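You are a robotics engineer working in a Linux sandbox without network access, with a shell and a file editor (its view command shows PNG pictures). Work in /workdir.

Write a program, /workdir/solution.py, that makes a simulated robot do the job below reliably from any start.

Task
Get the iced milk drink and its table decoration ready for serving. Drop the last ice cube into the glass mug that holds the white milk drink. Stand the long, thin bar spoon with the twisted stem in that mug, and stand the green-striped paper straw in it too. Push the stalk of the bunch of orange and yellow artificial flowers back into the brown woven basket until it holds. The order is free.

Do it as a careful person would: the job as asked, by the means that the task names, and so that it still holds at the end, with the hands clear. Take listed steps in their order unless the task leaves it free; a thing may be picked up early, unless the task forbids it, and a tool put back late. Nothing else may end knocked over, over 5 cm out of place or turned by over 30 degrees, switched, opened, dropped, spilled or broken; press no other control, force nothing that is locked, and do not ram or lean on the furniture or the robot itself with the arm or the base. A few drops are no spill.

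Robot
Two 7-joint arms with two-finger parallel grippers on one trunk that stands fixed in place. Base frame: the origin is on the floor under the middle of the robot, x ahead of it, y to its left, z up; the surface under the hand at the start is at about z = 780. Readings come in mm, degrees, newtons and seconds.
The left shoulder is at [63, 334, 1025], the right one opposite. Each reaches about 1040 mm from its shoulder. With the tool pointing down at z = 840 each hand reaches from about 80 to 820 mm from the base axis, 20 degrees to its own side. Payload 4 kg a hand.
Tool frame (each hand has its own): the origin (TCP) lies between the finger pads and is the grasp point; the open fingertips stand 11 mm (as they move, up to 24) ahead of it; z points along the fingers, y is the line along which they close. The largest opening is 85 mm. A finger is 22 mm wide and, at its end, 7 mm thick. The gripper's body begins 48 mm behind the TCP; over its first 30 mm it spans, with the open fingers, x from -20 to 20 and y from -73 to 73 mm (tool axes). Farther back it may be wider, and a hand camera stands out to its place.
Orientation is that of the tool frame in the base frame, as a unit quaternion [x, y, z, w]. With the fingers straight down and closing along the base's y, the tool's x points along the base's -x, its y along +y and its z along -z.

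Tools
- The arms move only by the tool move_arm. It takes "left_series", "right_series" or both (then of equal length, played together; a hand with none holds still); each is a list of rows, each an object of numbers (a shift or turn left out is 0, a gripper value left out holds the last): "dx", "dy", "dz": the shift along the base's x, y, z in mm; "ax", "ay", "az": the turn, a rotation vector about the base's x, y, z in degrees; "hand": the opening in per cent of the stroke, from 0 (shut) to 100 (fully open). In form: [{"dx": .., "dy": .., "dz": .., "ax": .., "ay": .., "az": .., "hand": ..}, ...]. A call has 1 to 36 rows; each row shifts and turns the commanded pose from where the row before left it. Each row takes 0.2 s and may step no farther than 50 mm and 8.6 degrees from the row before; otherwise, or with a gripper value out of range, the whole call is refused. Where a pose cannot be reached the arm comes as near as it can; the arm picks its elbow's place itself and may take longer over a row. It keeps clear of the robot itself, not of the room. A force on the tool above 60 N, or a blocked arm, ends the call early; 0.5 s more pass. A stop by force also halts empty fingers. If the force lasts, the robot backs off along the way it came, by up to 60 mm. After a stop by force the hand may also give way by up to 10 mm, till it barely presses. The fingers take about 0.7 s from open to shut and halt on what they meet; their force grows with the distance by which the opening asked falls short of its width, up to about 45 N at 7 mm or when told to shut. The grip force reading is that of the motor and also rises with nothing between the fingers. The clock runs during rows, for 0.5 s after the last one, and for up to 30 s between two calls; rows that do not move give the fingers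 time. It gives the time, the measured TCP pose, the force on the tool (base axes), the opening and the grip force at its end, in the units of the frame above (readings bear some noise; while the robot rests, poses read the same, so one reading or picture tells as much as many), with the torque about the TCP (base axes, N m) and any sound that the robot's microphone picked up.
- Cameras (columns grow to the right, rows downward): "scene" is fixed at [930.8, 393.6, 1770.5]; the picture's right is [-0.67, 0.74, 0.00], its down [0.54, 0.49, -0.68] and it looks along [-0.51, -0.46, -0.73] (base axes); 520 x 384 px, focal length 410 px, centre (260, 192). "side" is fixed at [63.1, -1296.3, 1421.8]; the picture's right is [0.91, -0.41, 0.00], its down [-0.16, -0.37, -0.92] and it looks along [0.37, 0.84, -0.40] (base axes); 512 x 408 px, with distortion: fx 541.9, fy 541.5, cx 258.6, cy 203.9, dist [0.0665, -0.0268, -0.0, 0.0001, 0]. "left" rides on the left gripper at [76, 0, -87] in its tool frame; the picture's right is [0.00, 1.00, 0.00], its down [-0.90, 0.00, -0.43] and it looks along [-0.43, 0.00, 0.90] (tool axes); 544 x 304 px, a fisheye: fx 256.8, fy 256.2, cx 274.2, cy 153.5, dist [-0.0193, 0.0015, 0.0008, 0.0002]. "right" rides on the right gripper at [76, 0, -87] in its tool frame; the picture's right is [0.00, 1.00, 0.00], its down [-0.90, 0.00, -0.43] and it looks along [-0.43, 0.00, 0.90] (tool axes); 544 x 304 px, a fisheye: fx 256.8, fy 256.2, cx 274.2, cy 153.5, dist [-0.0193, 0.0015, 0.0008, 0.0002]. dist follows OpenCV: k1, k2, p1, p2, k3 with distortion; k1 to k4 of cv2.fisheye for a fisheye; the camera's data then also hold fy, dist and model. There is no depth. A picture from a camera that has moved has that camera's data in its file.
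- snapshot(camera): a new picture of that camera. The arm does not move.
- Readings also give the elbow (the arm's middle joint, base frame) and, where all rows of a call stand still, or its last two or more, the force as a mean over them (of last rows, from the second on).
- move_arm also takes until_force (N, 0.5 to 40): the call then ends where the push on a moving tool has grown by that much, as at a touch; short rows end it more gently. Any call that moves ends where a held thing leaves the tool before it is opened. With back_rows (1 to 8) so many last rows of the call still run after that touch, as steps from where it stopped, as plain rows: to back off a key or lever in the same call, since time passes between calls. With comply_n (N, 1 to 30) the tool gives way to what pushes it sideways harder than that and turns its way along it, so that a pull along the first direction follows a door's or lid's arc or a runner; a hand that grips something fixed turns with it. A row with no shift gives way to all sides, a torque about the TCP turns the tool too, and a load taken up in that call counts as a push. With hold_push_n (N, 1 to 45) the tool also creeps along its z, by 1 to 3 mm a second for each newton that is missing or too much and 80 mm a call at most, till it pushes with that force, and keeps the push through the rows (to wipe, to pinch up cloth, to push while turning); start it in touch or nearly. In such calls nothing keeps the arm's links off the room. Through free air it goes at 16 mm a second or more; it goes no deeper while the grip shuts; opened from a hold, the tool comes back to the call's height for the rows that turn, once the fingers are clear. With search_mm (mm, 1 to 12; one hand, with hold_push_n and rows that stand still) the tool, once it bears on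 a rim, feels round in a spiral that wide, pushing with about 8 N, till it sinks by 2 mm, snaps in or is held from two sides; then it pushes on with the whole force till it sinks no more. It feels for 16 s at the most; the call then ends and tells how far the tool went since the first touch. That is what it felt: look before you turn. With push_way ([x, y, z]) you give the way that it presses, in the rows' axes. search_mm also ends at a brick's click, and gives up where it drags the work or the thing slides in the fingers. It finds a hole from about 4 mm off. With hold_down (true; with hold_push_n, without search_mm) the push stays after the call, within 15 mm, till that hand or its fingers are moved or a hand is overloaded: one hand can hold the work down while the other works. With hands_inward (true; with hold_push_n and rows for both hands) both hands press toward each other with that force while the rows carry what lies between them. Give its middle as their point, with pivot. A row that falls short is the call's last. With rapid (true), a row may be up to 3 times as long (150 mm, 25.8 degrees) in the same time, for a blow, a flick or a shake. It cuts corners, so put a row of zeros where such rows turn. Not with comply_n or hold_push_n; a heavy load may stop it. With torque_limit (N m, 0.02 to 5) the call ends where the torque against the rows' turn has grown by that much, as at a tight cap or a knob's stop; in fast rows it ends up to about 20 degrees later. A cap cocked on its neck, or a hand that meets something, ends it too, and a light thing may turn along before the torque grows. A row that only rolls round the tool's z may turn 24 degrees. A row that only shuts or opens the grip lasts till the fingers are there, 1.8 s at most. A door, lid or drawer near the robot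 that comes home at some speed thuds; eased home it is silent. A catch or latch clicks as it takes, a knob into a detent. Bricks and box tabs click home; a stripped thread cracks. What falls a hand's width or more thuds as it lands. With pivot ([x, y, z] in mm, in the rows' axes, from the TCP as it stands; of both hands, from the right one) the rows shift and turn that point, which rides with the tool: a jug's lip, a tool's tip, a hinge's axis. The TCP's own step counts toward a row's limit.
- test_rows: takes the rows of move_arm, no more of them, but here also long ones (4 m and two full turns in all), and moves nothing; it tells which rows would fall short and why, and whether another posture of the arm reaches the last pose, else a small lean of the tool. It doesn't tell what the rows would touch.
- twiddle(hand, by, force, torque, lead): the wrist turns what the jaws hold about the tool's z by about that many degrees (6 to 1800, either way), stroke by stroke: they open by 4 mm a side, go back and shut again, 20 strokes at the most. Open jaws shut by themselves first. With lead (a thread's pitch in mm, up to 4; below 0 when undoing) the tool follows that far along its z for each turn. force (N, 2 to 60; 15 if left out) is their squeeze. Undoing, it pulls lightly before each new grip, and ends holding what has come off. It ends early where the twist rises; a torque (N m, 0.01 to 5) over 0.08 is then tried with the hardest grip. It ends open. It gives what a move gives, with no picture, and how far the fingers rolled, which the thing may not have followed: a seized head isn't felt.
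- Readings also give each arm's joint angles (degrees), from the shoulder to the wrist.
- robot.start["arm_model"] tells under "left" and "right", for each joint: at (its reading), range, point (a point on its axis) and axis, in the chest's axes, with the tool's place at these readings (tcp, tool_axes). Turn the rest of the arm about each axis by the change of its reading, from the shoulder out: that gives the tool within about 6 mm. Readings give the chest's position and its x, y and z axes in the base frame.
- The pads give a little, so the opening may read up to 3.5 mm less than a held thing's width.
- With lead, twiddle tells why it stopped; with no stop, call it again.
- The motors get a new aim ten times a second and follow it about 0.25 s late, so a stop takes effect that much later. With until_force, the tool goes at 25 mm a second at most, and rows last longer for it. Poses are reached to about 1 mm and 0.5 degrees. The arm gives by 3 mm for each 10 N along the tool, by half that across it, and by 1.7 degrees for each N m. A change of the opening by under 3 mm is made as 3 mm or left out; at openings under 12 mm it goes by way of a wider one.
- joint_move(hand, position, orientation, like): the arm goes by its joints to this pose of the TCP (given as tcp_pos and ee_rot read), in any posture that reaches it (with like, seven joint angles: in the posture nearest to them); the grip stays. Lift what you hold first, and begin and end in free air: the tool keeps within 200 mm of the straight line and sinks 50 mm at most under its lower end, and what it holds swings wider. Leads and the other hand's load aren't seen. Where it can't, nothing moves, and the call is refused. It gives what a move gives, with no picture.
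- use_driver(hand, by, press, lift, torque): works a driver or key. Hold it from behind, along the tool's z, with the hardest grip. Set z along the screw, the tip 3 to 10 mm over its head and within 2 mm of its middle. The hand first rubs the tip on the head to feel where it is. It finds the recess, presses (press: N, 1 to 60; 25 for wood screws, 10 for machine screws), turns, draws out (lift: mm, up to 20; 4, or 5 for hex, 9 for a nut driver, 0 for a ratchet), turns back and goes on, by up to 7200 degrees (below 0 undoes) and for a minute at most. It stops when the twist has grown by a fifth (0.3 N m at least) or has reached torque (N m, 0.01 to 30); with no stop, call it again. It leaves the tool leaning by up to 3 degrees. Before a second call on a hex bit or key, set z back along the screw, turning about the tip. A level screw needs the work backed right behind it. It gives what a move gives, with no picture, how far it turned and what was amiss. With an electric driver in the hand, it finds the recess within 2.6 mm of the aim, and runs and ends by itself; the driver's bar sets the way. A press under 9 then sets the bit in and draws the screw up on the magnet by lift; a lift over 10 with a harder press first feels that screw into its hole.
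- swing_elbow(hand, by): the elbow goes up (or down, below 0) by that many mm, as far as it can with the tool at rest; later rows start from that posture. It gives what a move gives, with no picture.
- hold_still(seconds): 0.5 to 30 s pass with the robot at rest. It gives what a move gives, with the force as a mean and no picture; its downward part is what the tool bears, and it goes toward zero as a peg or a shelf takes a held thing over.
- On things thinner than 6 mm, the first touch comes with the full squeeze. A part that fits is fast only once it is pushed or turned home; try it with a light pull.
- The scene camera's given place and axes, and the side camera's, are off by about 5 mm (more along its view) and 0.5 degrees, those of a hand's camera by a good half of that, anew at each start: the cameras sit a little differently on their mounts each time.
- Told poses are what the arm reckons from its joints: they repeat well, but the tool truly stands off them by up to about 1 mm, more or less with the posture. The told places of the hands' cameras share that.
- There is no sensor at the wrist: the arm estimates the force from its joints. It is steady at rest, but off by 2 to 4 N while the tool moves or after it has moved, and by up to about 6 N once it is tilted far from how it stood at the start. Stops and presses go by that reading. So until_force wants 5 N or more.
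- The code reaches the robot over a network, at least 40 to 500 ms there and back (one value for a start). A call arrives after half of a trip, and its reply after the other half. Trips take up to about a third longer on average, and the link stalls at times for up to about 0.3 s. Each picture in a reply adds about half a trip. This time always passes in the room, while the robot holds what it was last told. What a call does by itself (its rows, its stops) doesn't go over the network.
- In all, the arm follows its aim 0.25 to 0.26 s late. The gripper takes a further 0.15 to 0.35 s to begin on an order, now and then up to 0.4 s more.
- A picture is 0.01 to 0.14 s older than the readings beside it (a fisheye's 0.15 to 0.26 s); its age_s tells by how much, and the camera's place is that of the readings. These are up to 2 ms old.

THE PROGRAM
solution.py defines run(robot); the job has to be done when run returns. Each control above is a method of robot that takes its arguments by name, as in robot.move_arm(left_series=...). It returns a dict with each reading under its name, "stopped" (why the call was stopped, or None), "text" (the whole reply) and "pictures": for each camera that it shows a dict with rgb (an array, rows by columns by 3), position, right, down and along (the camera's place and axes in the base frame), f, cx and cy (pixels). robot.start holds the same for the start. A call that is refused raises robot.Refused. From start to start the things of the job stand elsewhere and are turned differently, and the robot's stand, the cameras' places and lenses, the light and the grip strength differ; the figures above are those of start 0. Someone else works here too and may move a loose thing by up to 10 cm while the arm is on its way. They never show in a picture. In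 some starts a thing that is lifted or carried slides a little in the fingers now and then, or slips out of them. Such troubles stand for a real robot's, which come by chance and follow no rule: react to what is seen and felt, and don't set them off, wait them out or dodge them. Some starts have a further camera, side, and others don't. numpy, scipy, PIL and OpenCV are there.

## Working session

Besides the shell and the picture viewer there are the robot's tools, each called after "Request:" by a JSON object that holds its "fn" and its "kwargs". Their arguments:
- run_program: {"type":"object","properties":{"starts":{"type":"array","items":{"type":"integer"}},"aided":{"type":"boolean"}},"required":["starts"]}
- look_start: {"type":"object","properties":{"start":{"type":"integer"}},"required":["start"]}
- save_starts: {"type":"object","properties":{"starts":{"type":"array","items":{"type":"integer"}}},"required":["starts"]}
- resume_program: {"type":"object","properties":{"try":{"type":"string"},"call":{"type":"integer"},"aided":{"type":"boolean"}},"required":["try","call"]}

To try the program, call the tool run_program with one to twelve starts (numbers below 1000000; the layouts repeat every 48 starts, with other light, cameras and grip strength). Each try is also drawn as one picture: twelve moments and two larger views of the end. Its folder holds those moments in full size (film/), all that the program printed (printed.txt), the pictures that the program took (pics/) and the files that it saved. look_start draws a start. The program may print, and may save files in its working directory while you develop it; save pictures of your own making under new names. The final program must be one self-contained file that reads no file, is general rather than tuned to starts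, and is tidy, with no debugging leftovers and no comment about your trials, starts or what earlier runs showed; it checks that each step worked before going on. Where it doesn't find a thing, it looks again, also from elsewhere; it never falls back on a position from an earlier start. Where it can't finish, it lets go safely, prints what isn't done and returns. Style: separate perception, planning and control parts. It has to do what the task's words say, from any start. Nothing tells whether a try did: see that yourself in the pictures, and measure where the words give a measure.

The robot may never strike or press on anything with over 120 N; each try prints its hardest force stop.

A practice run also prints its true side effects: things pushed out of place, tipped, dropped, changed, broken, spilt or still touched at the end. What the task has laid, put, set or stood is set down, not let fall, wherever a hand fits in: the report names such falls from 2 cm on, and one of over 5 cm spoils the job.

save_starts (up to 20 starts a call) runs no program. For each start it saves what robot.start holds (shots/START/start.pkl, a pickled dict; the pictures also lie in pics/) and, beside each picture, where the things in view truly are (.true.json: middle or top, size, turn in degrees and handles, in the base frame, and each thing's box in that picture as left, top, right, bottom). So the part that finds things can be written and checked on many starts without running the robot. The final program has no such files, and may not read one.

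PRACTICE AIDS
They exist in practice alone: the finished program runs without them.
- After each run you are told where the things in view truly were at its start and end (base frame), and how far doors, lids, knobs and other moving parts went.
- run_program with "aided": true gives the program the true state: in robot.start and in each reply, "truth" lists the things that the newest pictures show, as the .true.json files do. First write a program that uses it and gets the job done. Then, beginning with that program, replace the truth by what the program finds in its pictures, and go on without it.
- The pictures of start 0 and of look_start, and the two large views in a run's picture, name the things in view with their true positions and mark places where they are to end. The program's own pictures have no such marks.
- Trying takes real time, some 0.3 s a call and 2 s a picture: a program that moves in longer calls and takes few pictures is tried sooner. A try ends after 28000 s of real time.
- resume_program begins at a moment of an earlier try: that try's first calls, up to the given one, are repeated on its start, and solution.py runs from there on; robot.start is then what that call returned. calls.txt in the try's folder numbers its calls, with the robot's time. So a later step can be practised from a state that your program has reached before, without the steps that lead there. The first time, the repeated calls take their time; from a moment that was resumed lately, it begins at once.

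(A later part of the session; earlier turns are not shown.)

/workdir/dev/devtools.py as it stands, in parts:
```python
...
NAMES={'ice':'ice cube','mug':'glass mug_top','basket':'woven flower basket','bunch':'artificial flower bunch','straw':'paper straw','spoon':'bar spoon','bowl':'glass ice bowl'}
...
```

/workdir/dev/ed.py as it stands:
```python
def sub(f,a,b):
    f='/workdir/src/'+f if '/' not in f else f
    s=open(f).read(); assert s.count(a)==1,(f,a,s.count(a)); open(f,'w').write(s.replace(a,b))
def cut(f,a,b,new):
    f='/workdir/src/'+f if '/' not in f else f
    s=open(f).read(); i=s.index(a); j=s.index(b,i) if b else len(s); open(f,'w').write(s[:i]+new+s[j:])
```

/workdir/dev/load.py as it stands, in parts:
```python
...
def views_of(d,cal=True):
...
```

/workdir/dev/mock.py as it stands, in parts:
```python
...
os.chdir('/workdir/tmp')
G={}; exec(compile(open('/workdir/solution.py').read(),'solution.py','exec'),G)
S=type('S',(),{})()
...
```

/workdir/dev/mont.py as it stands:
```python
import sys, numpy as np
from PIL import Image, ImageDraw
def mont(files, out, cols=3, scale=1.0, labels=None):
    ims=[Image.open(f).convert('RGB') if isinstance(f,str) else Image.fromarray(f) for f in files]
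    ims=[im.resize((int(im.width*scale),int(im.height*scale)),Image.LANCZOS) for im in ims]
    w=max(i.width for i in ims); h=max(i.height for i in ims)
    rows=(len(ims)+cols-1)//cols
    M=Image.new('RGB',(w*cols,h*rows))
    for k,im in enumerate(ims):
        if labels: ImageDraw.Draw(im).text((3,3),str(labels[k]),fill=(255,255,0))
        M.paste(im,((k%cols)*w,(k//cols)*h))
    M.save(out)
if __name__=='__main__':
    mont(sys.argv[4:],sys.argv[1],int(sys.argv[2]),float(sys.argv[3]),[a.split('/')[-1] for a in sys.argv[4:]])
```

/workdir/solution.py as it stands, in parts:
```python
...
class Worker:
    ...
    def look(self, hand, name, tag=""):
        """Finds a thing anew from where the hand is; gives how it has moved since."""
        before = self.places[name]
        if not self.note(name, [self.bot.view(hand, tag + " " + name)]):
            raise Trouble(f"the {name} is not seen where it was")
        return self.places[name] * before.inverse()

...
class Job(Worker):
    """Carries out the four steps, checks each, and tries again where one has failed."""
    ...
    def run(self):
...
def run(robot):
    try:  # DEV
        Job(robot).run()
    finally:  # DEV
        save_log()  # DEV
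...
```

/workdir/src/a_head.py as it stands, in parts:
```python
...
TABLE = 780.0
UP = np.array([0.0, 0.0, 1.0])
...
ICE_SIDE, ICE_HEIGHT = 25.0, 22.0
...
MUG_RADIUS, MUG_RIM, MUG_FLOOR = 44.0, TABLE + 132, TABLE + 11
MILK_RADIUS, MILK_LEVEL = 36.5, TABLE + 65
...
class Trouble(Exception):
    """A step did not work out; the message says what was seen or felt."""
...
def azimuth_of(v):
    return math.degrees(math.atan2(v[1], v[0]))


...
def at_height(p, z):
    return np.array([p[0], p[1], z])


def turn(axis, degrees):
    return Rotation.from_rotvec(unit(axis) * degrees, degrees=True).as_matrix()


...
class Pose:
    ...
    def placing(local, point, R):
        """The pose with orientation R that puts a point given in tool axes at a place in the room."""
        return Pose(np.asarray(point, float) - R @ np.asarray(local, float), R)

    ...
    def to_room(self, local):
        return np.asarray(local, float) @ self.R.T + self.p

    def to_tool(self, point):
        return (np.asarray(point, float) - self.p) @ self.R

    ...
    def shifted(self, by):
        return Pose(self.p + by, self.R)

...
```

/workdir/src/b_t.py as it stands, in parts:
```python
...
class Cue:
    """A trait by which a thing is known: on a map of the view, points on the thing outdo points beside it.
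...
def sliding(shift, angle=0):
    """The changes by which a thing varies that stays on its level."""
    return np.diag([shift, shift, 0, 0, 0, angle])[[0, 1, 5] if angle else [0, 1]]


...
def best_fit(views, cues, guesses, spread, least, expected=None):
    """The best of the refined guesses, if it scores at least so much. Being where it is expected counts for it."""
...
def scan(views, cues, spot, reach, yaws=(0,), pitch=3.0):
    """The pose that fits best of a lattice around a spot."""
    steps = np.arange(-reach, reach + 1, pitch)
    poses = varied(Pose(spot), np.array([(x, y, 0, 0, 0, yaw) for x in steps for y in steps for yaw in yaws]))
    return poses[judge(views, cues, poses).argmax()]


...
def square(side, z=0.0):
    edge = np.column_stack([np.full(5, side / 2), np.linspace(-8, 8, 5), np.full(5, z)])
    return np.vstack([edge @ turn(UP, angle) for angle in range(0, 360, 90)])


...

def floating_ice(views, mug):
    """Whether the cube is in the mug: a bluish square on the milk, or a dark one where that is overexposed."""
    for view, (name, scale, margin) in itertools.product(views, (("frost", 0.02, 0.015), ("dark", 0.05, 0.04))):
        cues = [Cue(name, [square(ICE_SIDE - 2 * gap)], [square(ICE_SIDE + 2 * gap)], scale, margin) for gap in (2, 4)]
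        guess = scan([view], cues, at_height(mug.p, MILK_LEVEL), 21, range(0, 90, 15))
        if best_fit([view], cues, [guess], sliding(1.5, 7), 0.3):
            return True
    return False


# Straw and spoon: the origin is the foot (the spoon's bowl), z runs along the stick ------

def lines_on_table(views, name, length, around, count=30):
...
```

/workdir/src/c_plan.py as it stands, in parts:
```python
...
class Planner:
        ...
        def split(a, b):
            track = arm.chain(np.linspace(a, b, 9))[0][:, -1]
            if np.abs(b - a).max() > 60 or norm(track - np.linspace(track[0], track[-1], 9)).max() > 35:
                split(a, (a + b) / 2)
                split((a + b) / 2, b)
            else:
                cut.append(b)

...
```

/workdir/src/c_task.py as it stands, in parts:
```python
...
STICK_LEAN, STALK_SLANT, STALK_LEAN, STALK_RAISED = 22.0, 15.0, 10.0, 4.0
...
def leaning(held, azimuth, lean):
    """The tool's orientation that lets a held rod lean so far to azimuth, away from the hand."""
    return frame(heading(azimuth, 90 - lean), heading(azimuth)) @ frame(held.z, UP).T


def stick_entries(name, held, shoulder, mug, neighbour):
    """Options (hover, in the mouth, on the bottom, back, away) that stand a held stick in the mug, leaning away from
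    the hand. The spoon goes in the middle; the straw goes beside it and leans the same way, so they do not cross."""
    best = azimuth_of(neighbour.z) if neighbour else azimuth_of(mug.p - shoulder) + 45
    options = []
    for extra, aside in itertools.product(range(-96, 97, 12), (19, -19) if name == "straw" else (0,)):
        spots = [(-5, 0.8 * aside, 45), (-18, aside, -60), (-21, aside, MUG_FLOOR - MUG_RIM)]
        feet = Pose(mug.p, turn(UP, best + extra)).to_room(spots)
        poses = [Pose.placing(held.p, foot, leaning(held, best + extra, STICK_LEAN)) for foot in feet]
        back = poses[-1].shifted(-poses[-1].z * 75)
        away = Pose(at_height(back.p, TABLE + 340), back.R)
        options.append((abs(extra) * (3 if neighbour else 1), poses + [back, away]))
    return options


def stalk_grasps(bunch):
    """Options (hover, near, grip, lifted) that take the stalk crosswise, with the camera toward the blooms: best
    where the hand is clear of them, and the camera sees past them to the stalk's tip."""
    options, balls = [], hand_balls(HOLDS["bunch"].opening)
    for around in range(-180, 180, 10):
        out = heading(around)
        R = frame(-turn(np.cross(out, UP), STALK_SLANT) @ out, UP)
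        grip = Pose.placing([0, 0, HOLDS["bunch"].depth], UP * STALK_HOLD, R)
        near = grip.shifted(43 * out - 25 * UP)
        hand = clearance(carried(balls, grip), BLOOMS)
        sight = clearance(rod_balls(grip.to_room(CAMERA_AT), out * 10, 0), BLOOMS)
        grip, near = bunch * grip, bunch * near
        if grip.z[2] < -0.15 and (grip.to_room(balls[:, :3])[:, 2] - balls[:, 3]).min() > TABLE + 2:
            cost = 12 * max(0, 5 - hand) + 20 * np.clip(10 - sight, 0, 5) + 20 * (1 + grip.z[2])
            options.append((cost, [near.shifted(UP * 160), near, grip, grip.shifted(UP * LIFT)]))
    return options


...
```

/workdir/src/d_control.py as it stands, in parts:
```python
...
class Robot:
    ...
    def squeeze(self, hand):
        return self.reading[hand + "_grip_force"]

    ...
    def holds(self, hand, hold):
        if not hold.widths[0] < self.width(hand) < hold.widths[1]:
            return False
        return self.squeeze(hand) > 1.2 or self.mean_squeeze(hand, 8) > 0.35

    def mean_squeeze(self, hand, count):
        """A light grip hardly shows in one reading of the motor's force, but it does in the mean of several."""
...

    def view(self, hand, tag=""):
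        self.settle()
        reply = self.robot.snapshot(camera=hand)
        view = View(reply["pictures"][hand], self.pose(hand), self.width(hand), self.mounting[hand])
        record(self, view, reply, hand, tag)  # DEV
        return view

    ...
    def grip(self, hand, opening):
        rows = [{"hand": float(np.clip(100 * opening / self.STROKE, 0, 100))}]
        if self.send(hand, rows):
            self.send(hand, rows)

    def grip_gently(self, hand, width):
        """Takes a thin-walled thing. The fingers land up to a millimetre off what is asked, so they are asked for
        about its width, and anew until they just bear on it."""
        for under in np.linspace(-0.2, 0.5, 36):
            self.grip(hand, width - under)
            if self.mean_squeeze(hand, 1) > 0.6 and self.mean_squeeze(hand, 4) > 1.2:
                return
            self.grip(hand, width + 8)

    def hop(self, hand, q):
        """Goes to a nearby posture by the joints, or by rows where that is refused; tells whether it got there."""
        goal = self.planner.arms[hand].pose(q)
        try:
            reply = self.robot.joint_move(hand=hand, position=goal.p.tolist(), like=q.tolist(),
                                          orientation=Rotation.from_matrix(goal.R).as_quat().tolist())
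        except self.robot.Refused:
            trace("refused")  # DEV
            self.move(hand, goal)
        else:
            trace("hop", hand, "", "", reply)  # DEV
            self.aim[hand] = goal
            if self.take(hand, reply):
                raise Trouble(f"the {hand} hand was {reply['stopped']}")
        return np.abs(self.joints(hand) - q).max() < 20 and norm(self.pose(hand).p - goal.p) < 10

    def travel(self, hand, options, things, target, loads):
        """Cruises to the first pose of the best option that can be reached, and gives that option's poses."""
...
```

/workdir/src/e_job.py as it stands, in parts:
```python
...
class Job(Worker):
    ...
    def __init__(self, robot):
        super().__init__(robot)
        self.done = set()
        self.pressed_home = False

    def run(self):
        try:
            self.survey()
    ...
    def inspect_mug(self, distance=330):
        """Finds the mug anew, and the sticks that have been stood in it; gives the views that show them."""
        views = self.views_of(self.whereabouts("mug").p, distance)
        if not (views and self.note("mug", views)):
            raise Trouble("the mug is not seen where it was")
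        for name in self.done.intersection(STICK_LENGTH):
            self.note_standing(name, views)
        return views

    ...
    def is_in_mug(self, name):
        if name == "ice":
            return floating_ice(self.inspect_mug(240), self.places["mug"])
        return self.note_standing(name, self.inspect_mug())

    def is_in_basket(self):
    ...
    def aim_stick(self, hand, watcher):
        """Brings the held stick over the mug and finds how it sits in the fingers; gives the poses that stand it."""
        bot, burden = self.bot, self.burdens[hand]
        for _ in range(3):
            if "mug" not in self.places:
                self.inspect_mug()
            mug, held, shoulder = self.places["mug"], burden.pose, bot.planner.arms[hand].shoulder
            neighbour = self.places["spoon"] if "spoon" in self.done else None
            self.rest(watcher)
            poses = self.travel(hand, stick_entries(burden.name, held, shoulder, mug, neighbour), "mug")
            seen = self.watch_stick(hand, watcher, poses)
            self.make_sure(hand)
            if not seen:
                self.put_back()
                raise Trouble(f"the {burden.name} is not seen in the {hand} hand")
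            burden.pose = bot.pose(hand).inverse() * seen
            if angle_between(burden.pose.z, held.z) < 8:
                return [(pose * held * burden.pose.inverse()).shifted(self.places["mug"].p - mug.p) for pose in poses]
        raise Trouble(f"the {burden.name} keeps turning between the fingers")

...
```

```bash
cd /workdir; cat src/b_see.py src/b_z.py; cat dev/load.py
```

```text
# ======================================================================================
# Perception
# ======================================================================================

WORKTOP = np.array([[190.0, -680.0], [1030.0, 680.0]])


def blur(image, sigma):
    return cv2.GaussianBlur(np.asarray(image, np.float32), (0, 0), sigma)


def ramp(values, low, high):
    return np.clip((values - low) / (high - low), 0, 1).astype(np.float32)


@dataclass
class Mounting:
    """What has been learnt of a hand camera: its error on the mount (shift, rotation vector) and its colour cast."""
    error: np.ndarray = field(default_factory=lambda: np.zeros(6))
    cast: np.ndarray = field(default_factory=lambda: np.ones(3))


class View:
    """One picture of a hand camera, the geometry that goes with it, and maps of what its pixels look like."""

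    FIELD = 1.03

    def __init__(self, picture, tool, opening, mounting):
        self.rgb, self.tool, self.opening, self.mounting = picture["rgb"], tool, opening, mounting
        self.focal = np.array([picture["f"], picture.get("fy", picture["f"])])
        self.centre = np.array([picture["cx"], picture["cy"]])
        self.lens = np.array(picture["dist"][:4], float)
        self.told = Pose(np.array(picture["position"], float), frame(picture["along"], picture["right"]))

    @property
    def eye(self):
        error = self.mounting.error
        return self.told * Pose(error[:3], Rotation.from_rotvec(error[3:], degrees=True).as_matrix())

    def bent(self, angle):
        return 1 + angle ** 2 * np.polyval(self.lens[::-1], angle ** 2)

    def project(self, points):
        local = self.eye.to_tool(points)
        radius = np.hypot(local[..., 0], local[..., 1]) + 1e-9
        angle = np.minimum(np.arctan2(radius, local[..., 2]), 1.5)
        return local[..., :2] * (angle * self.bent(angle) / radius)[..., None] * self.focal + self.centre

    def rays(self, pixels):
        flat = (np.asarray(pixels, float) - self.centre) / self.focal
        angle = radius = norm(flat) + 1e-9
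        for _ in range(4):
            angle = radius / self.bent(angle)
        return np.concatenate([flat * (np.sin(angle) / radius)[..., None], np.cos(angle)[..., None]], -1) @ self.eye.R.T

    def on_level(self, pixels, z):
        rays = self.rays(pixels)
        return self.eye.p + rays * (z - self.eye.p[2]) / rays[..., 2:]

    def sample(self, points, *maps):
        """How far each point is in plain view (0 to 1), followed by the values of the maps there."""
        pixels = self.project(points).astype(np.float32)
        table = pixels.reshape(-1, pixels.shape[-2], 2)
        return [cv2.remap(image, table, None, cv2.INTER_LINEAR).reshape(pixels.shape[:-1] + image.shape[2:])
                for image in (self.clear,) + maps]

    def sharpness(self, points):
        """How far this view counts at these points: 1 nearby, less from afar."""
        return 1 / (1 + (norm(points - self.eye.p) / 520) ** 6)

    @cached_property
    def clear(self):
        """1 where the room is seen, 0 on the fingers and outside the lens's circle."""
        rows, columns = np.indices(self.rgb.shape[:2])
        mask = (norm((np.dstack([columns, rows]) - self.centre) / self.focal) < self.FIELD).astype(np.uint8)
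        side, tip = self.opening / 2, 24 - 13 * (self.opening / 85) ** 2
        pad = [(11, side - 1, tip + 2), (11, side + 9, tip + 2), (11, side - 1, -16), (14, side + 15, -12)]
        knuckle = [(14, side + 2, -12), (14, side + 17, -12), (18, side + 32, -34), (18, side / 3 + 66, -70),
                   (18, max(side - 14, 7), -55)]
        for part, sign in itertools.product((pad, knuckle), (1, -1)):
            corners = [(x * front, y * sign, z) for x, y, z in part for front in (1, -1)]
            outline = cv2.convexHull(self.project(self.tool.to_room(corners)).round().astype(np.int32))
            cv2.fillConvexPoly(mask, outline, 0)
        return cv2.erode(mask, np.ones((3, 3), np.uint8), borderValue=0).astype(np.float32)

    @cached_property
    def colour(self):
        return (self.rgb / 255 / self.mounting.cast).astype(np.float32)

    @cached_property
    def light(self):
        """Logarithm of the brightness, to which shade and exposure only add a constant."""
        return np.log(self.rgb.mean(2, dtype=np.float32) / 255 + 0.04)

    @cached_property
    def dark(self):
        return -self.light

    @cached_property
    def thin(self):
        """High on thin things, whether lighter or darker than what is behind them."""
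        behind = cv2.medianBlur(((self.light + 3.3) * 75).astype(np.uint8), 17) / 75 - 3.3
        return blur(np.minimum(np.abs(blur(self.light, 0.6) - behind), 0.4), 0.8)

    @cached_property
    def glint(self):
        """High where light and dark change from pixel to pixel, as on twisted steel."""
        detail = blur(self.light, 0.5) - blur(self.light, 1.6)
        return 0.3 * np.log(np.sqrt(blur(detail ** 2, 1.1)) + 0.012)

    def tint(self, *weights):
        colour = blur(self.colour, 0.7)
        return colour @ np.float32(weights) / (colour.mean(2) + 0.04)

    @cached_property
    def green(self):
        return self.tint(-0.5, 1, -0.5)

    @cached_property
    def green_nearby(self):
        """High on all of the straw, also between its stripes."""
        return cv2.dilate(self.green, np.ones((5, 5), np.uint8))

    @cached_property
    def gleam(self):
        """High on the straw's stripes of both colours, low on the reddish table."""
        return self.light + 3 * self.green

    @cached_property
    def blue(self):
        return self.tint(-0.5, -0.5, 1)

    @cached_property
    def frost(self):
        """Higher on ice than on milk, be that in the shade or overexposed."""
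        return self.blue - 0.3 * self.light

    @cached_property
    def warm(self):
        return self.tint(1, -0.5, -0.5)

    @cached_property
    def bloom(self):
        """1 on orange and yellow, else 0."""
        bright = ramp(self.light - np.median(self.light), -0.7, -0.2)
        return bright * ramp(-self.blue, 0.22, 0.42) * ramp(self.tint(1, -1, 0), -0.28, -0.12)

    @cached_property
    def leaf(self):
        return ramp(self.green, 0.1, 0.25) * (1 - self.bloom)

    @cached_property
    def flowers(self):
        """Three maps in one: orange, yellow and green."""
        orange = self.bloom * ramp(self.tint(1, -1, 0), 0.05, 0.2)
        return np.dstack([orange, self.bloom - orange, self.leaf])


class Sheet:
    """A level grid of points, on which pictures are laid flat."""

    def __init__(self, low, high, pitch):
        self.low, self.pitch = np.asarray(low, float)[:2], pitch
        counts = np.ceil((np.asarray(high)[:2] - self.low) / pitch).astype(int) + 1
        self.xy = self.low + pitch * np.moveaxis(np.indices(counts), 0, -1)

    def at(self, z):
        return np.dstack([self.xy, np.full(self.xy.shape[:2], z)])


def calibrate(views):
    """Learns a camera's colour cast from the table, and its error on the mount from the table's grain,
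    which has to lie in the same place in all views."""
    mounting, sheet, half, reach = views[0].mounting, Sheet(*WORKTOP, 2.0), 16, 7
    table = sheet.at(TABLE)
    flats, tints = [], []
    for view in views:
        seen, light, rgb = view.sample(table, view.light, view.rgb)
        seen = (seen > 0.99) & (norm(table - view.eye.p) < 1.5 * (view.eye.p[2] - TABLE))
        grain = blur(light, 0.8) - blur(light, 4)
        flats.append((np.tanh(grain / 0.05), ndimage.minimum_filter(seen, 2 * (half + reach) + 1, mode="constant")))
        tints.append(np.log(rgb[seen] + 1.0) - np.log(rgb[seen] + 1.0).mean(1, keepdims=True))
    mounting.cast = np.exp(np.median(np.vstack(tints), 0))

    pairs = []
    for (a, (flat_a, seen_a)), (b, (flat_b, seen_b)) in itertools.combinations(zip(views, flats), 2):
        spots, shifts, weights = [], [], []
        for i, j in np.argwhere((seen_a & seen_b)[::12, ::12]) * 12:
            wide = half + reach
            match = cv2.matchTemplate(flat_b[i - wide:i + wide + 1, j - wide:j + wide + 1],
                                      flat_a[i - half:i + half + 1, j - half:j + half + 1], cv2.TM_CCOEFF_NORMED)
            u, v = np.unravel_index(match.argmax(), match.shape)
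            if match[u, v] < 0.45 or max(abs(u - reach), abs(v - reach)) == reach:
                continue
            top = match[u - 1:u + 2, v - 1:v + 2]
            slope = np.array([top[2, 1] - top[0, 1], top[1, 2] - top[1, 0]]) / 2
            twist = (top[0, 2] + top[2, 0] - top[0, 0] - top[2, 2]) / 4
            bend = np.array([[-np.diff(top[:, 1], 2)[0], twist], [twist, -np.diff(top[1], 2)[0]]])
            if np.linalg.eigvalsh(bend)[0] > 0.01:
                spots.append(table[i, j])
                shifts.append([*(sheet.pitch * (np.array([u, v]) - reach + np.linalg.solve(bend, slope))), 0])
                weights.append(np.linalg.cholesky(bend / (1.1 - match[u, v])))
        if spots:
            pairs.append((a, a.project(spots), b, b.project(np.add(spots, shifts)), np.array(weights)))

    def misfit(error):
        mounting.error = error
        apart = [np.einsum("ni,nij->nj", (a.on_level(in_a, TABLE) - b.on_level(in_b, TABLE))[:, :2], weights).ravel()
                 for a, in_a, b, in_b, weights in pairs]
        return np.concatenate(apart + [error / [5, 5, 5, 0.7, 0.7, 0.7]])

    for scale in (2.0, 0.3):
        mounting.error = optimize.least_squares(misfit, mounting.error, loss="cauchy", f_scale=scale).x
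    calibrate.info = sum(len(p[1]) for p in pairs), np.median(np.abs(misfit(mounting.error)))  # DEV
    for view in views:
        view.__dict__.pop("clear", None)


# The bunch: the origin is the stalk's tip, z runs along the stalk; its parts are balls (x, y, z, radius)

BUNCH_PARTS = {
    "orange": [(55, -26, 106, 9), (70, -33, 107, 8), (73, -17, 105, 10), (57, -12, 105, 10), (48, 7, 99, 7),
               (83, 14, 80, 5), (91, 20, 90, 4), (72, 20, 84, 8), (85, 26, 87, 5), (74, 30, 87, 7), (39, 19, 101, 7),
               (15, 18, 94, 13), (34, 64, 89, 7), (25, 58, 100, 8), (23, 72, 80, 8), (11, 68, 89, 9),
               (-11, 56, 94, 14), (-10, 46, 115, 7), (-25, 55, 95, 13), (-26, 47, 111, 9), (-57, 29, 116, 8),
               (-64, 12, 103, 13)],
    "yellow": [(17.4, -8.5, 139.3, 11), (-58, -11, 105, 9), (-21, -43, 111, 4), (42, -14, 115, 8.5), (38, 3, 109, 7),
               (27, 3, 134, 7), (38, 13, 118, 9), (30, 17, 133, 6), (15, 11, 133, 10), (-40, 37, 128, 9)],
    "leaf": [(-25, -8, 91, 15), (-47, -16, 93, 11), (-11, -35, 102, 13), (-10, -48, 104, 9), (5, -26, 97, 16),
             (22, -28, 95, 11), (6, 1, 77, 19), (77, 15, 97, 4), (63, 16, 92, 7), (37, 20, 86, 14), (12, 49, 97, 9),
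             (9, 37, 94, 10), (-14, 37, 100, 12), (-27, 40, 87, 18), (-21, 19, 84, 17), (-46, 9, 107, 10),
             (-50, 9, 93, 19)] + [(0, 0, z, STALK_RADIUS) for z in np.arange(4, STALK_LENGTH + 4, 6.5)]}
BUNCH = np.vstack(list(BUNCH_PARTS.values()))
BLOOMS = BUNCH[BUNCH[:, 2] > STALK_LENGTH + 10]
BUNCH_MIDDLE = np.array([5.0, 12.0, 100.0])
CROWN, CROWN_ROW = np.array(BUNCH_PARTS["yellow"][0][:3]), -30.0


class Flowers:
    """The orange, yellow and green of one view around a place, to be compared with the balls of the bunch."""

    COLOURS = np.repeat(np.float32([[0.75, 0.1, 0], [0, 0.8, 0.15], [0, 0, 0.9]]),
                        [len(balls) for balls in BUNCH_PARTS.values()], 0)

    def __init__(self, view, place, pitch):
        self.eye, self.pitch = view.eye.p, pitch
        distance = norm(place - self.eye)
        step, half = view.focal[0] * pitch / max(distance, 120), view.focal[0] * math.asin(min(1, 135 / distance))
        low, high = np.clip(view.project(place) + [[-half], [half]], 0, view.rgb.shape[1::-1])
        self.rays = view.rays(Sheet(low, high, step).xy).astype(np.float32)
        self.seen, self.colours = view.sample(self.eye + self.rays, blur(view.flowers, step / 3))

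    def painted(self, pose):
        centres = (pose.to_room(BUNCH[:, :3]) - self.eye).astype(np.float32)
        order = np.argsort(norm(centres))
        ahead = np.maximum(self.rays @ centres[order].T, 0)
        aside = np.sqrt(np.maximum((centres[order] ** 2).sum(1) - ahead ** 2, 0))
        passing = np.clip(0.5 + (aside - np.float32(BUNCH[order, 3])) / (1.3 * self.pitch), 0, 1).cumprod(-1)
        return -np.diff(passing, prepend=np.float32(1)) @ self.COLOURS[order]

    def misfit(self, pose, smear):
        return blur((self.painted(pose) - self.colours) * self.seen[..., None], 0.1 + smear / self.pitch).ravel()

    def overlap(self, pose):
        painted, colours = (image * self.seen[..., None] for image in (self.painted(pose), self.colours))
        return np.array([2 * (painted * colours).sum(), (painted ** 2 + colours ** 2).sum() + 10])


def match_bunch(sights, guess, spread, smear):
    """Gauss-Newton fit of the bunch near a guess; gives the overlap (up to 1) and the pose."""
    def misfit(x):
        pose = varied(guess, x[None] @ spread)[0]
        return np.concatenate([sight.misfit(pose, smear) * (1 + smear / 4) for sight in sights] + [x])

    x, nudges = np.zeros(len(spread)), 0.7 / norm(spread)
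    for _ in range(8):
        here = misfit(x)
        slopes = np.column_stack([misfit(x + nudge) - here for nudge in np.diag(nudges)]) / nudges
        x = x - 1.3 * np.linalg.solve(slopes.T @ slopes, slopes.T @ here)
    pose = varied(guess, x[None] @ spread)[0]
    shared, total = sum(sight.overlap(pose) for sight in sights)
    return shared / total, pose


def sights_of(views, pose, pitch, count=3):
    """What the views show of the bunch that have most of it, and from nearest by."""
    middle = pose.to_room(BUNCH_MIDDLE)
    views = sorted(views, key=lambda view: view.sample(middle + ring(60))[0].mean() ** 2 / norm(middle - view.eye.p))
    return [Flowers(view, middle, pitch) for view in views[-count:]]


def bunch_spread(pose, views):
    """The changes by which the bunch varies: on the table's level where it rests on its tip, else in every way.
    One view alone does not tell how high it is, nor where its tip is when it stands."""
    unsure = 4 if len(views) > 1 else 0.02
    if stands(pose):
        return np.diag([unsure, unsure, unsure, 4, 4, 4])
    if pose.p[2] > TABLE + 15:
        return np.vstack([np.diag([15, 15, unsure, 0, 0, 0])[:3], *(hinge(pose, 80, axis, 8) for axis in np.eye(3))])
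    return np.vstack([np.diag([15, 15, 1, 0, 0, 0])[:3], hinge(pose, 80, UP, 10), hinge(pose, 0, pose.z, 8),
                      hinge(pose, 0, unit(np.cross(pose.z, UP)), 2)])


def follow_bunch(views, pose, least, spread=bunch_spread):
    """The bunch near a pose, if the views bear it out."""
    for pitch, smear in ((6, 9), (3, 0)):
        score, pose = match_bunch(sights_of(views, pose, pitch), pose, spread(pose, views), smear)
    best_fit.fits = [(score, pose)]  # DEV
    return pose if score >= least else None


def resting_bunch(middle, azimuth, roll, rise=None):
    """The bunch on the table, its stalk rising so much to the blooms; if not given, it rests on the stalk's tip."""
    if rise is None:
        rise = np.degrees(np.arctan2(BLOOMS[:, 3] - BLOOMS[:, :3] @ heading(roll) - STALK_RADIUS, BLOOMS[:, 2])).max()
    R = frame(heading(azimuth, rise), UP) @ turn(UP, -roll)
    return Pose(at_height(middle - R @ BUNCH_MIDDLE, TABLE + (BUNCH[:, 3] - BUNCH[:, :3] @ R[2]).max() - 1), R)


def standing_bunch(middle, yaw):
    """The pose in which the bunch stands in the basket."""
    return Pose(at_height(middle - turn(UP, yaw) @ BUNCH_MIDDLE, FOAM_LEVEL - 36), turn(UP, yaw))


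def find_bunch(views, around, expected):
    """The bunch is a heap of orange, yellow and green. It lies on the table, with its stalk down or up, or stands
    in the basket."""
    found = expected and follow_bunch(views, expected, 0.72)
    if found:
        return found
    rough = [Cue(name, [np.vstack([ring(20, 0, 6), ring(45, 0, 10)])], None, 0.3) for name in ("bloom", "leaf")]
    angles, fits = range(0, 360, 30), []
    starts = [[resting_bunch(spot, azimuth, roll, rise) for azimuth in angles for roll in angles for rise in rises]
              for spot in likely_spots(views, rough, TABLE + 60, around, 2) for rises in ([None], [-5, -35, -65])]
    starts += [[standing_bunch(spot, yaw) for yaw in angles]
               for spot in likely_spots(views, rough, FOAM_LEVEL + 65, around, 1) if len(views) > 1]
    for guesses in starts:
        sights = sights_of(views, guesses[0], 9)
        guesses.sort(key=lambda pose: sum((sight.misfit(pose, 12) ** 2).sum() for sight in sights))
        fits += [match_bunch(sights, pose, bunch_spread(pose, views), 9) for pose in guesses[:6]]
    find_bunch.fits = sorted(fits, key=lambda fit: -fit[0])  # DEV
    _, pose = max(fits, key=lambda fit: fit[0], default=(0, None))
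    return pose and follow_bunch(views, pose, 0.7)


def bunch_in_hand(view, held):
    """How the bunch sits in the hand that holds its stalk: it may swing and twist between the pads."""
    def spread(pose, _):
        return np.array([hinge(pose, STALK_HOLD, axis, 6) for axis in (view.tool.R[:, 1], pose.z)])

    found = follow_bunch([view], view.tool * held, 0.6, spread)
    return found and view.tool.inverse() * found


FINDERS = {"mug": find_mug, "basket": find_basket, "ice": find_ice, "bunch": find_bunch,
           "spoon": partial(find_stick, "spoon"), "straw": partial(find_stick, "straw")}


def middle_of(name, pose):
    return pose.to_room(BUNCH_MIDDLE if name == "bunch" else [0, 0, STICK_LENGTH.get(name, 0) / 2])


def stands(pose):
    """Whether a stick or the bunch is about upright."""
    return pose.z[2] > 0.75


import glob,sys
sys.path.insert(0,'/workdir/dev')
for f in sorted(glob.glob('/workdir/src/*.py')): exec(compile(open(f).read(),f,'exec'))
exec(open('/workdir/dev/devtools.py').read())
np.set_printoptions(precision=3,suppress=True,linewidth=200)
def start(n): return pickle.load(open(f'/workdir/shots/{n}/start.pkl','rb'))

from mont import mont
RUNS=sorted(glob.glob('/workdir/runs/046_*')+glob.glob('/workdir/runs/047_*'))
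def views_of(d,cal=True):
    out=[]; M={h:Mounting() for h in HANDS}
    for k,e in enumerate(pickle.load(open(d+'/log.pkl','rb'))):
        v=View(e['picture'],Pose(*e['tool']),e['opening'],M[e['hand']])
        v.tag,v.hand,v.truth,v.k,v.reading=e['tag'],e['hand'],e['truth'],k,e['reading']; out.append(v)
    if cal:
        f=d+'/cal.pkl'
        if not os.path.exists(f):
            for h in HANDS: calibrate([v for v in out if v.hand==h and v.tag=='survey'][:4])
            pickle.dump({h:(M[h].error,M[h].cast) for h in HANDS},open(f,'wb'))
        for h,(e,c) in pickle.load(open(f,'rb')).items(): M[h].error,M[h].cast=e,c
    return out
def show(ims,cols,scale=1,lab=None):
    if os.path.exists('/workdir/tmp/m.png'): os.remove('/workdir/tmp/m.png')
    mont([np.ascontiguousarray(i if i.ndim==3 else np.dstack([i]*3)).astype(np.uint8) for i in ims],'/workdir/tmp/m.png',cols,scale,lab)
```

```bash
cd /workdir; cat > tmp/e.py <<'EOF'
exec(open('/workdir/dev/ed.py').read())
cut('b_t.py','def floating_ice(views, mug):','# Straw and spoon: the origin','''def floating_ice(views, mug):
    """The cube in the mug: a bluish square on the milk, or a dark one where that is overexposed."""
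    for (name, scale, margin), view in itertools.product((("frost", 0.02, 0.015), ("dark", 0.05, 0.04)), views):
        cues = [Cue(name, [square(ICE_SIDE - 2 * gap)], [square(ICE_SIDE + 2 * gap)], scale, margin) for gap in (2, 4)]
        guess = scan([view], cues, at_height(mug.p, MILK_LEVEL), 21, range(0, 90, 15))
        cube = best_fit([view], cues, [guess], sliding(1.5, 7), 0.3)
        if cube:
            return cube
    return None


''')
EOF
python3 tmp/e.py; cat > tmp/t.py <<'EOF'
exec(open('/workdir/dev/load.py').read())
for d in sorted(glob.glob('/workdir/runs/064*')+glob.glob('/workdir/runs/056*')+glob.glob('/workdir/runs/055*')):
    if not os.path.exists(d+'/log.pkl'): continue
    V=views_of(d)
    k=next((v.k for v in V if v.tag=='left spoon'),None)
    if k is None: continue
    W=[v for v in V[k+1:k+3] if v.tag=='inspect']
    T={}
    for v in V[:k+3]: T.update(v.truth)
    mug=Pose(at_height(T[NAMES['mug']]['top'],MUG_RIM))
    c=floating_ice(W,mug); t=np.array(T[NAMES['ice']]['centre'])
    T2=dict(T)
    for v in V[k+3:]:
        T2.update(v.truth)
        if v.tag=='watch straw': break
    print(d[14:],'true',(t-mug.p)[:2].round(),'later',(np.array(T2[NAMES['ice']]['centre'])-mug.p)[:2].round(),'err',c and (c.p-t)[:2].round(),'%.2f'%best_fit.fits[0][0])
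EOF
time python3 tmp/t.py
```

```text
055_start124 true [-6. 18.] later [-6. 18.] err [ 5. -1.] 0.41
055_start125 true [-17.  17.] later [-6. 23.] err [ 1. -2.] 0.32
055_start126 true [-10.  12.] later [-10.  12.] err [ 5. -5.] 0.37
055_start127 true [-14.  13.] later [-14.  13.] err [4. 1.] 0.41
055_start128 true [-9. 17.] later [-9. 17.] err [1. 0.] 0.58
055_start129 true [-8. 16.] later [-8. 16.] err [ 3. -1.] 0.41
055_start130 true [-13.  14.] later [-13.  14.] err [2. 2.] 0.45
055_start132 true [10. 18.] later [10. 18.] err [-2. -1.] 0.65
055_start133 true [ 0. 19.] later [ 0. 19.] err [ 0. -2.] 0.52
055_start134 true [-17.   8.] later [-17.   8.] err [ 6. -2.] 0.45
055_start135 true [ -4. -24.] later [ -4. -24.] err [ 1. -1.] 0.38
055_start136 true [-14.  12.] later [-14.  12.] err [ 7. -1.] 0.32
056_start105 true [-16.  11.] later [-16.  11.] err [ 5. -0.] 0.49
056_start113 true [-6. 19.] later [-6. 19.] err [ 2. -3.] 0.35
056_start125 true [-1. 19.] later [-1. 19.] err [ 1. -0.] 0.41
056_start127 true [-17.   3.] later [-17.   3.] err [ 1. -1.] 0.33
056_start135 true [-14.  13.] later [-14.  13.] err [ 2. -2.] 0.63
056_start137 true [-14.  14.] later [-14.  14.] err [-5.  1.] 0.40
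056_start138 true [-10.  17.] later [-10.  17.] err [-2.  1.] 0.45
056_start139 true [-17.   9.] later [-17.   9.] err [-3. -0.] 0.38
056_start140 true [-14.  10.] later [-14.  10.] err [ 4. -1.] 0.35
056_start141 true [ 0. 20.] later [ 0. 20.] err [-2. -1.] 0.59
056_start142 true [-17.  12.] later [-17.  12.] err [ 4. -1.] 0.59
056_start99 true [-19.  11.] later [-19.  11.] err [3. 1.] 0.42
064_start128 true [-11.  17.] later [-11.  17.] err [0. 2.] 0.58
064_start130 true [-14.  10.] later [-14.  10.] err [ 6. -4.] 0.41
064_start131 true [-3. 16.] later [-3. 16.] err [-2. -4.] 0.51
064_start135 true [-10.  15.] later [-10.  15.] err [ 1. -2.] 0.56
064_start144 true [-12.  14.] later [-12.  14.] err [ 1. -2.] 0.59
064_start145 true [ 0. 21.] later [ 0. 21.] err None 0.24
064_start146 true [-22.  10.] later [-22.  11.] err [-1.  2.] 0.39
064_start147 true [-13.  17.] later [-13.  17.] err [2. 1.] 0.42
real	0m15.504s
user	0m14.743s
sys	0m1.099s
```

```bash
cd /workdir; cat > tmp/e.py <<'EOF'
exec(open('/workdir/dev/ed.py').read())
cut('c_task.py','def stick_entries(','def stalk_grasps','''def stick_entries(name, held, shoulder, mug, neighbour, ice):
    """Options (hover, in the mouth, on the bottom, back, away) that stand a held stick in the mug, leaning away from
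    the hand. The spoon goes in the middle; the straw goes beside it, best where the ice is not, and leans the same way,
    so they do not cross."""
    best = azimuth_of(neighbour.z) if neighbour else azimuth_of(mug.p - shoulder) + 45
    options = []
    for extra, aside in itertools.product(range(-96, 97, 12), (19, -19) if name == "straw" else (0,)):
        axes = Pose(mug.p, turn(UP, best + extra))
        feet = axes.to_room([(-5, 0.8 * aside, 45), (-18, aside, -60), (-21, aside, MUG_FLOOR - MUG_RIM)])
        poses = [Pose.placing(held.p, foot, leaning(held, best + extra, STICK_LEAN)) for foot in feet]
        back = poses[-1].shifted(-poses[-1].z * 75)
        away = Pose(at_height(back.p, TABLE + 340), back.R)
        crowding = max(0, np.sign(aside) * axes.to_tool(ice.p)[1]) if ice else 0
        options.append((abs(extra) * (3 if neighbour else 1) + 6 * crowding, poses + [back, away]))
    return options


''')
sub('e_job.py','''            poses = self.travel(hand, stick_entries(burden.name, held, shoulder, mug, neighbour), "mug")
''','''            poses = self.travel(hand, stick_entries(burden.name, held, shoulder, mug, neighbour, self.afloat), "mug")
''')
sub('e_job.py','''        self.pressed_home = False

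''','''        self.pressed_home = False
        self.afloat = None

''')
sub('e_job.py','''        """Finds the mug anew, and the sticks that have been stood in it; gives the views that show them."""''',
'''        """Finds the mug anew, and what has been put in it; gives the views that show them."""''')
sub('e_job.py','''            raise Trouble("the mug is not seen where it was")
        for name in self.done.intersection''','''            raise Trouble("the mug is not seen where it was")
        self.afloat = floating_ice(views, self.places["mug"])
        for name in self.done.intersection''')
sub('e_job.py','''            return floating_ice(self.inspect_mug(240), self.places["mug"])
''','''            self.inspect_mug(240)
            return self.afloat
''')
cut('d_control.py','    def grip_gently(self, hand, width):','    def hop(','''    def grip_gently(self, hand, width):
        """Takes a thin-walled thing. The fingers land up to a millimetre off what is asked, so they are asked for
        about its width, and anew until they just bear on it. The more tries that takes, the lighter a grip will do."""
        for under, enough in zip(np.linspace(-0.2, 0.5, 36), np.geomspace(1.5, 0.5, 36)):
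            self.grip(hand, width - under)
            if self.mean_squeeze(hand, 1) > enough / 2 and self.mean_squeeze(hand, 5) > enough:
                return
            self.grip(hand, width + 8)

''')
sub('d_control.py','self.mean_squeeze(hand, 8) > 0.35','self.mean_squeeze(hand, 10) > 0.25')
EOF
python3 tmp/e.py; dev/b.sh dev; grep -h "mean squeeze" runs/064*/trace.txt | python3 -c "
import sys,ast,collections,numpy as np
D=collections.defaultdict(list)
for l in sys.stdin:
    a=l.split(None,3); D[float(a[2])]+=ast.literal_eval(a[3])
for w in sorted(D): print(w,len(D[w]),round(np.mean(D[w]),2),max(D[w]))
"; grep -hE " w (85|40|28)\.. " runs/064*/trace.txt | sed -E 's/.* w [0-9.]+ ([0-9.]+).*/\1/' | sort -n | uniq -c | head -20;  for s in 144 145 146 147; do echo == $s; awk '/at straw/{on=1;print ""; print} /bottom straw|TROUBLE/{on=0} on&&/mean squeeze/{printf "%s ", $0}' runs/064_start$s/trace.txt | sed 's/ *mean squeeze//g'; echo; done
```

```text
5.1 5 3.58 4.0
5.5 132 0.73 2.5
5.6 147 0.8 1.8
5.7 57 1.34 2.2
5.9 143 0.06 0.2
6.0 5 0.22 0.4
6.1 13 0.08 0.4
6.2 2 0.05 0.1
6.3 2 0.2 0.4
6.4 6 0.07 0.1
6.5 5 0.06 0.1
6.6 1 0.1 0.1
6.8 5 0.12 0.2
6.9 1 0.4 0.4
7.2 1 0.1 0.1
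7.3 2 0.2 0.3
    260 0.0
    241 0.1
     25 0.2
      1 0.4
      1 0.6
== 144

    view 55 right at straw
 6.1 [0.0] 6.1 [0.0] 6.1 [0.1] 6.1 [0.0] 6.1 [0.0] 6.5 [0.1] 6.8 [0.0] 5.5 [0.1] 6.1 [0.0] 6.1 [0.1] 6.1 [0.0] 6.1 [0.0] 6.5 [0.0] 6.5 [0.1] 5.5 [2.4] 5.5 [2.5, 2.4, 2.5, 2.1] 
== 145

    view 48 right at straw
 5.9 [0.2] 5.9 [0.1] 5.9 [0.1] 5.9 [0.1] 6.2 [0.0] 6.6 [0.1] 5.5 [0.6] 5.9 [0.0] 5.9 [0.1] 5.9 [0.1] 5.9 [0.0] 5.9 [0.0] 5.9 [0.0] 5.9 [0.1] 5.5 [0.7] 5.5 [0.2, 0.1, 0.1, 0.3] 5.9 [0.0] 5.9 [0.1] 5.9 [0.1] 5.9 [0.0] 5.9 [0.1] 6.2 [0.1] 5.1 [3.2] 5.1 [4.0, 3.7, 3.7, 3.3] 
== 146

    view 54 right at straw
 6.0 [0.4] 6.0 [0.1] 6.0 [0.0] 6.5 [0.0] 6.5 [0.1] 5.7 [1.9] 5.7 [2.2, 2.1, 2.0, 2.0] 
== 147

    view 54 right at straw
 7.3 [0.3] 5.9 [0.0] 6.4 [0.0] 6.8 [0.1] 5.9 [0.0] 5.9 [0.1] 5.9 [0.0] 6.4 [0.0] 6.8 [0.2] 5.5 [0.7] 5.5 [0.6, 0.7, 1.0, 1.2] 5.5 [0.8] 5.5 [0.7, 0.4, 1.0, 1.0] 5.9 [0.0] 5.9 [0.1] 5.9 [0.0] 5.9 [0.1] 5.9 [0.1] 5.9 [0.0] 6.4 [0.1] 6.4 [0.1] 5.5 [2.5] 5.5 [2.2, 2.4, 2.3, 2.5] 
```

```bash
cd /workdir; cat > tmp/e.py <<'EOF'
exec(open('/workdir/dev/ed.py').read())
sub('d_control.py','self.squeeze(hand) > 1.2 or','self.squeeze(hand) > 0.8 or')
EOF
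python3 tmp/e.py
cat > dev/final.py <<'EOF'
"""Builds the final solution.py from src/."""
import glob,re,ast,sys
s=''.join(open(f).read() for f in sorted(glob.glob('/workdir/src/*.py')))
s=s.replace('''    try:  # DEV
        Job(robot).run()
''','''    Job(robot).run()
''')
s='\n'.join(l for l in s.split('\n') if not l.endswith('# DEV'))
s=re.sub(r'\.view\((\w+), [^()]*\)',r'.view(\1)',s)
s=re.sub(r'\.look\((\w+), (\w+), "[^"]*"\)',r'.look(\1, \2)',s)
s=s.replace(', tag=""','')
s=re.sub(r'\n{4,}','\n\n\n',s).rstrip()+'\n'
tree=ast.parse(s)
assert 'DEV' not in s and not re.search(r'\b(tag|trace|judged|record)\b',s)
for i,l in enumerate(s.split('\n'),1):
    if len(l)>120 or l!=l.rstrip(): print('long',i,len(l))
names=[n.name for n in ast.walk(tree) if isinstance(n,(ast.FunctionDef,ast.ClassDef))]+[n.id for n in ast.walk(tree) if isinstance(n,ast.Name) and isinstance(n.ctx,ast.Store)]+[n.attr for n in ast.walk(tree) if isinstance(n,ast.Attribute) and isinstance(n.ctx,ast.Store)]+[a.asname or a.name for n in ast.walk(tree) if isinstance(n,(ast.Import,ast.ImportFrom)) for a in n.names]
print('used once:',[n for n in set(names) if len(re.findall(r'\b'+n+r'\b',s))<2 and not n.startswith('__')])
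for f in ast.walk(tree):
    if isinstance(f,ast.FunctionDef):
        loads={n.id for n in ast.walk(f) if isinstance(n,ast.Name) and isinstance(n.ctx,ast.Load)}
        st={n.id for n in ast.walk(f) if isinstance(n,ast.Name) and isinstance(n.ctx,ast.Store)}|{a.arg for a in f.args.args}
        if st-loads-{'_','self'}: print('unused in',f.name,st-loads-{'_','self'})
open(sys.argv[1] if len(sys.argv)>1 else '/workdir/solution.py','w').write(s)
print(len(s.split('\n')),'lines')
EOF
python3 dev/final.py; python3 -c "
import solution"; rm -rf __pycache__; ls runs/064_start144; head -5 runs/064_start144/calls.txt | cut -c1-250; grep -c snap runs/064_start144/calls.txt; cat dev/mockall.sh; head -30 dev/mock.py
```

```text
used once: []
1917 lines
cal.pkl
calls.txt
film
film.png
log.pkl
pics
printed.txt
solution.py
trace.txt
1 0.9 s move_arm
2 3.2 s joint_move
3 5.5 s joint_move
4 6.6 s move_arm
5 9.0 s joint_move
65
cd /workdir; export OMP_NUM_THREADS=1 OPENBLAS_NUM_THREADS=1; (python dev/mock.py $(seq 0 23) > tmp/a.txt 2>&1 & python dev/mock.py $(seq 24 47) > tmp/b.txt 2>&1; wait); cat tmp/a.txt tmp/b.txt
"""ideal kinematic stand-in, to catch planner failures before a real try:  python dev/mock.py START.."""
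import sys,pickle,json,runpy,os,copy,time
import numpy as np
from scipy.spatial.transform import Rotation
exec(open('/workdir/dev/lay.py').read())
os.chdir('/workdir/tmp')
G={}; exec(compile(open('/workdir/solution.py').read(),'solution.py','exec'),G)
S=type('S',(),{})()
Pose=G['Pose']
def finder(name):
    def f(views,around,expected):
        if expected: return expected
        p=G['true_pose'](name,S.T)
        if name=='mug': p=Pose(p.p,G['turn'](G['UP'],S.T['glass mug']['yaw']))
        if name=='ice':
            out=-np.array([28,-21,0.]); p=Pose(p.p,max([p.R@G['turn'](G['UP'],a) for a in range(0,360,90)],key=lambda R:R[:,0]@out))
        return p
    return f
for n in G['FINDERS']: G['FINDERS'][n]=finder(n)
def view(s,hand,tag=''):
    S.tag=tag; v=type('V',(),{})(); v.tool=s.pose(hand); v.eye=Pose(v.tool.to_room(G['CAMERA_AT'])); return v
G['Robot'].view=view
def standing(name,views,mug,e):
    az=G['azimuth_of'](e.z); z=G['heading'](az,61); return Pose(G['at_height'](mug.p-G['heading'](az)*28,791),G['frame'](z,G['UP']))
COST=[]
def trace(*a):
    if a[0]=='ranked' and a[3]: S.last=a[3][0]
G['best_fit'].fits=[(1,0)]
G.update(calibrate=lambda v:0,judged=lambda *a:0,save_log=lambda:0,floating_ice=lambda *a:True,held_stick=lambda n,v,e,h:e,standing_stick=standing,
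         bunch_in_hand=lambda v,h:h,hole_in_slit=lambda v,e:e,trace=trace)
```

```bash
cd /workdir; cp solution.py tmp/solution_final1.py
```

```text
(no output)
```

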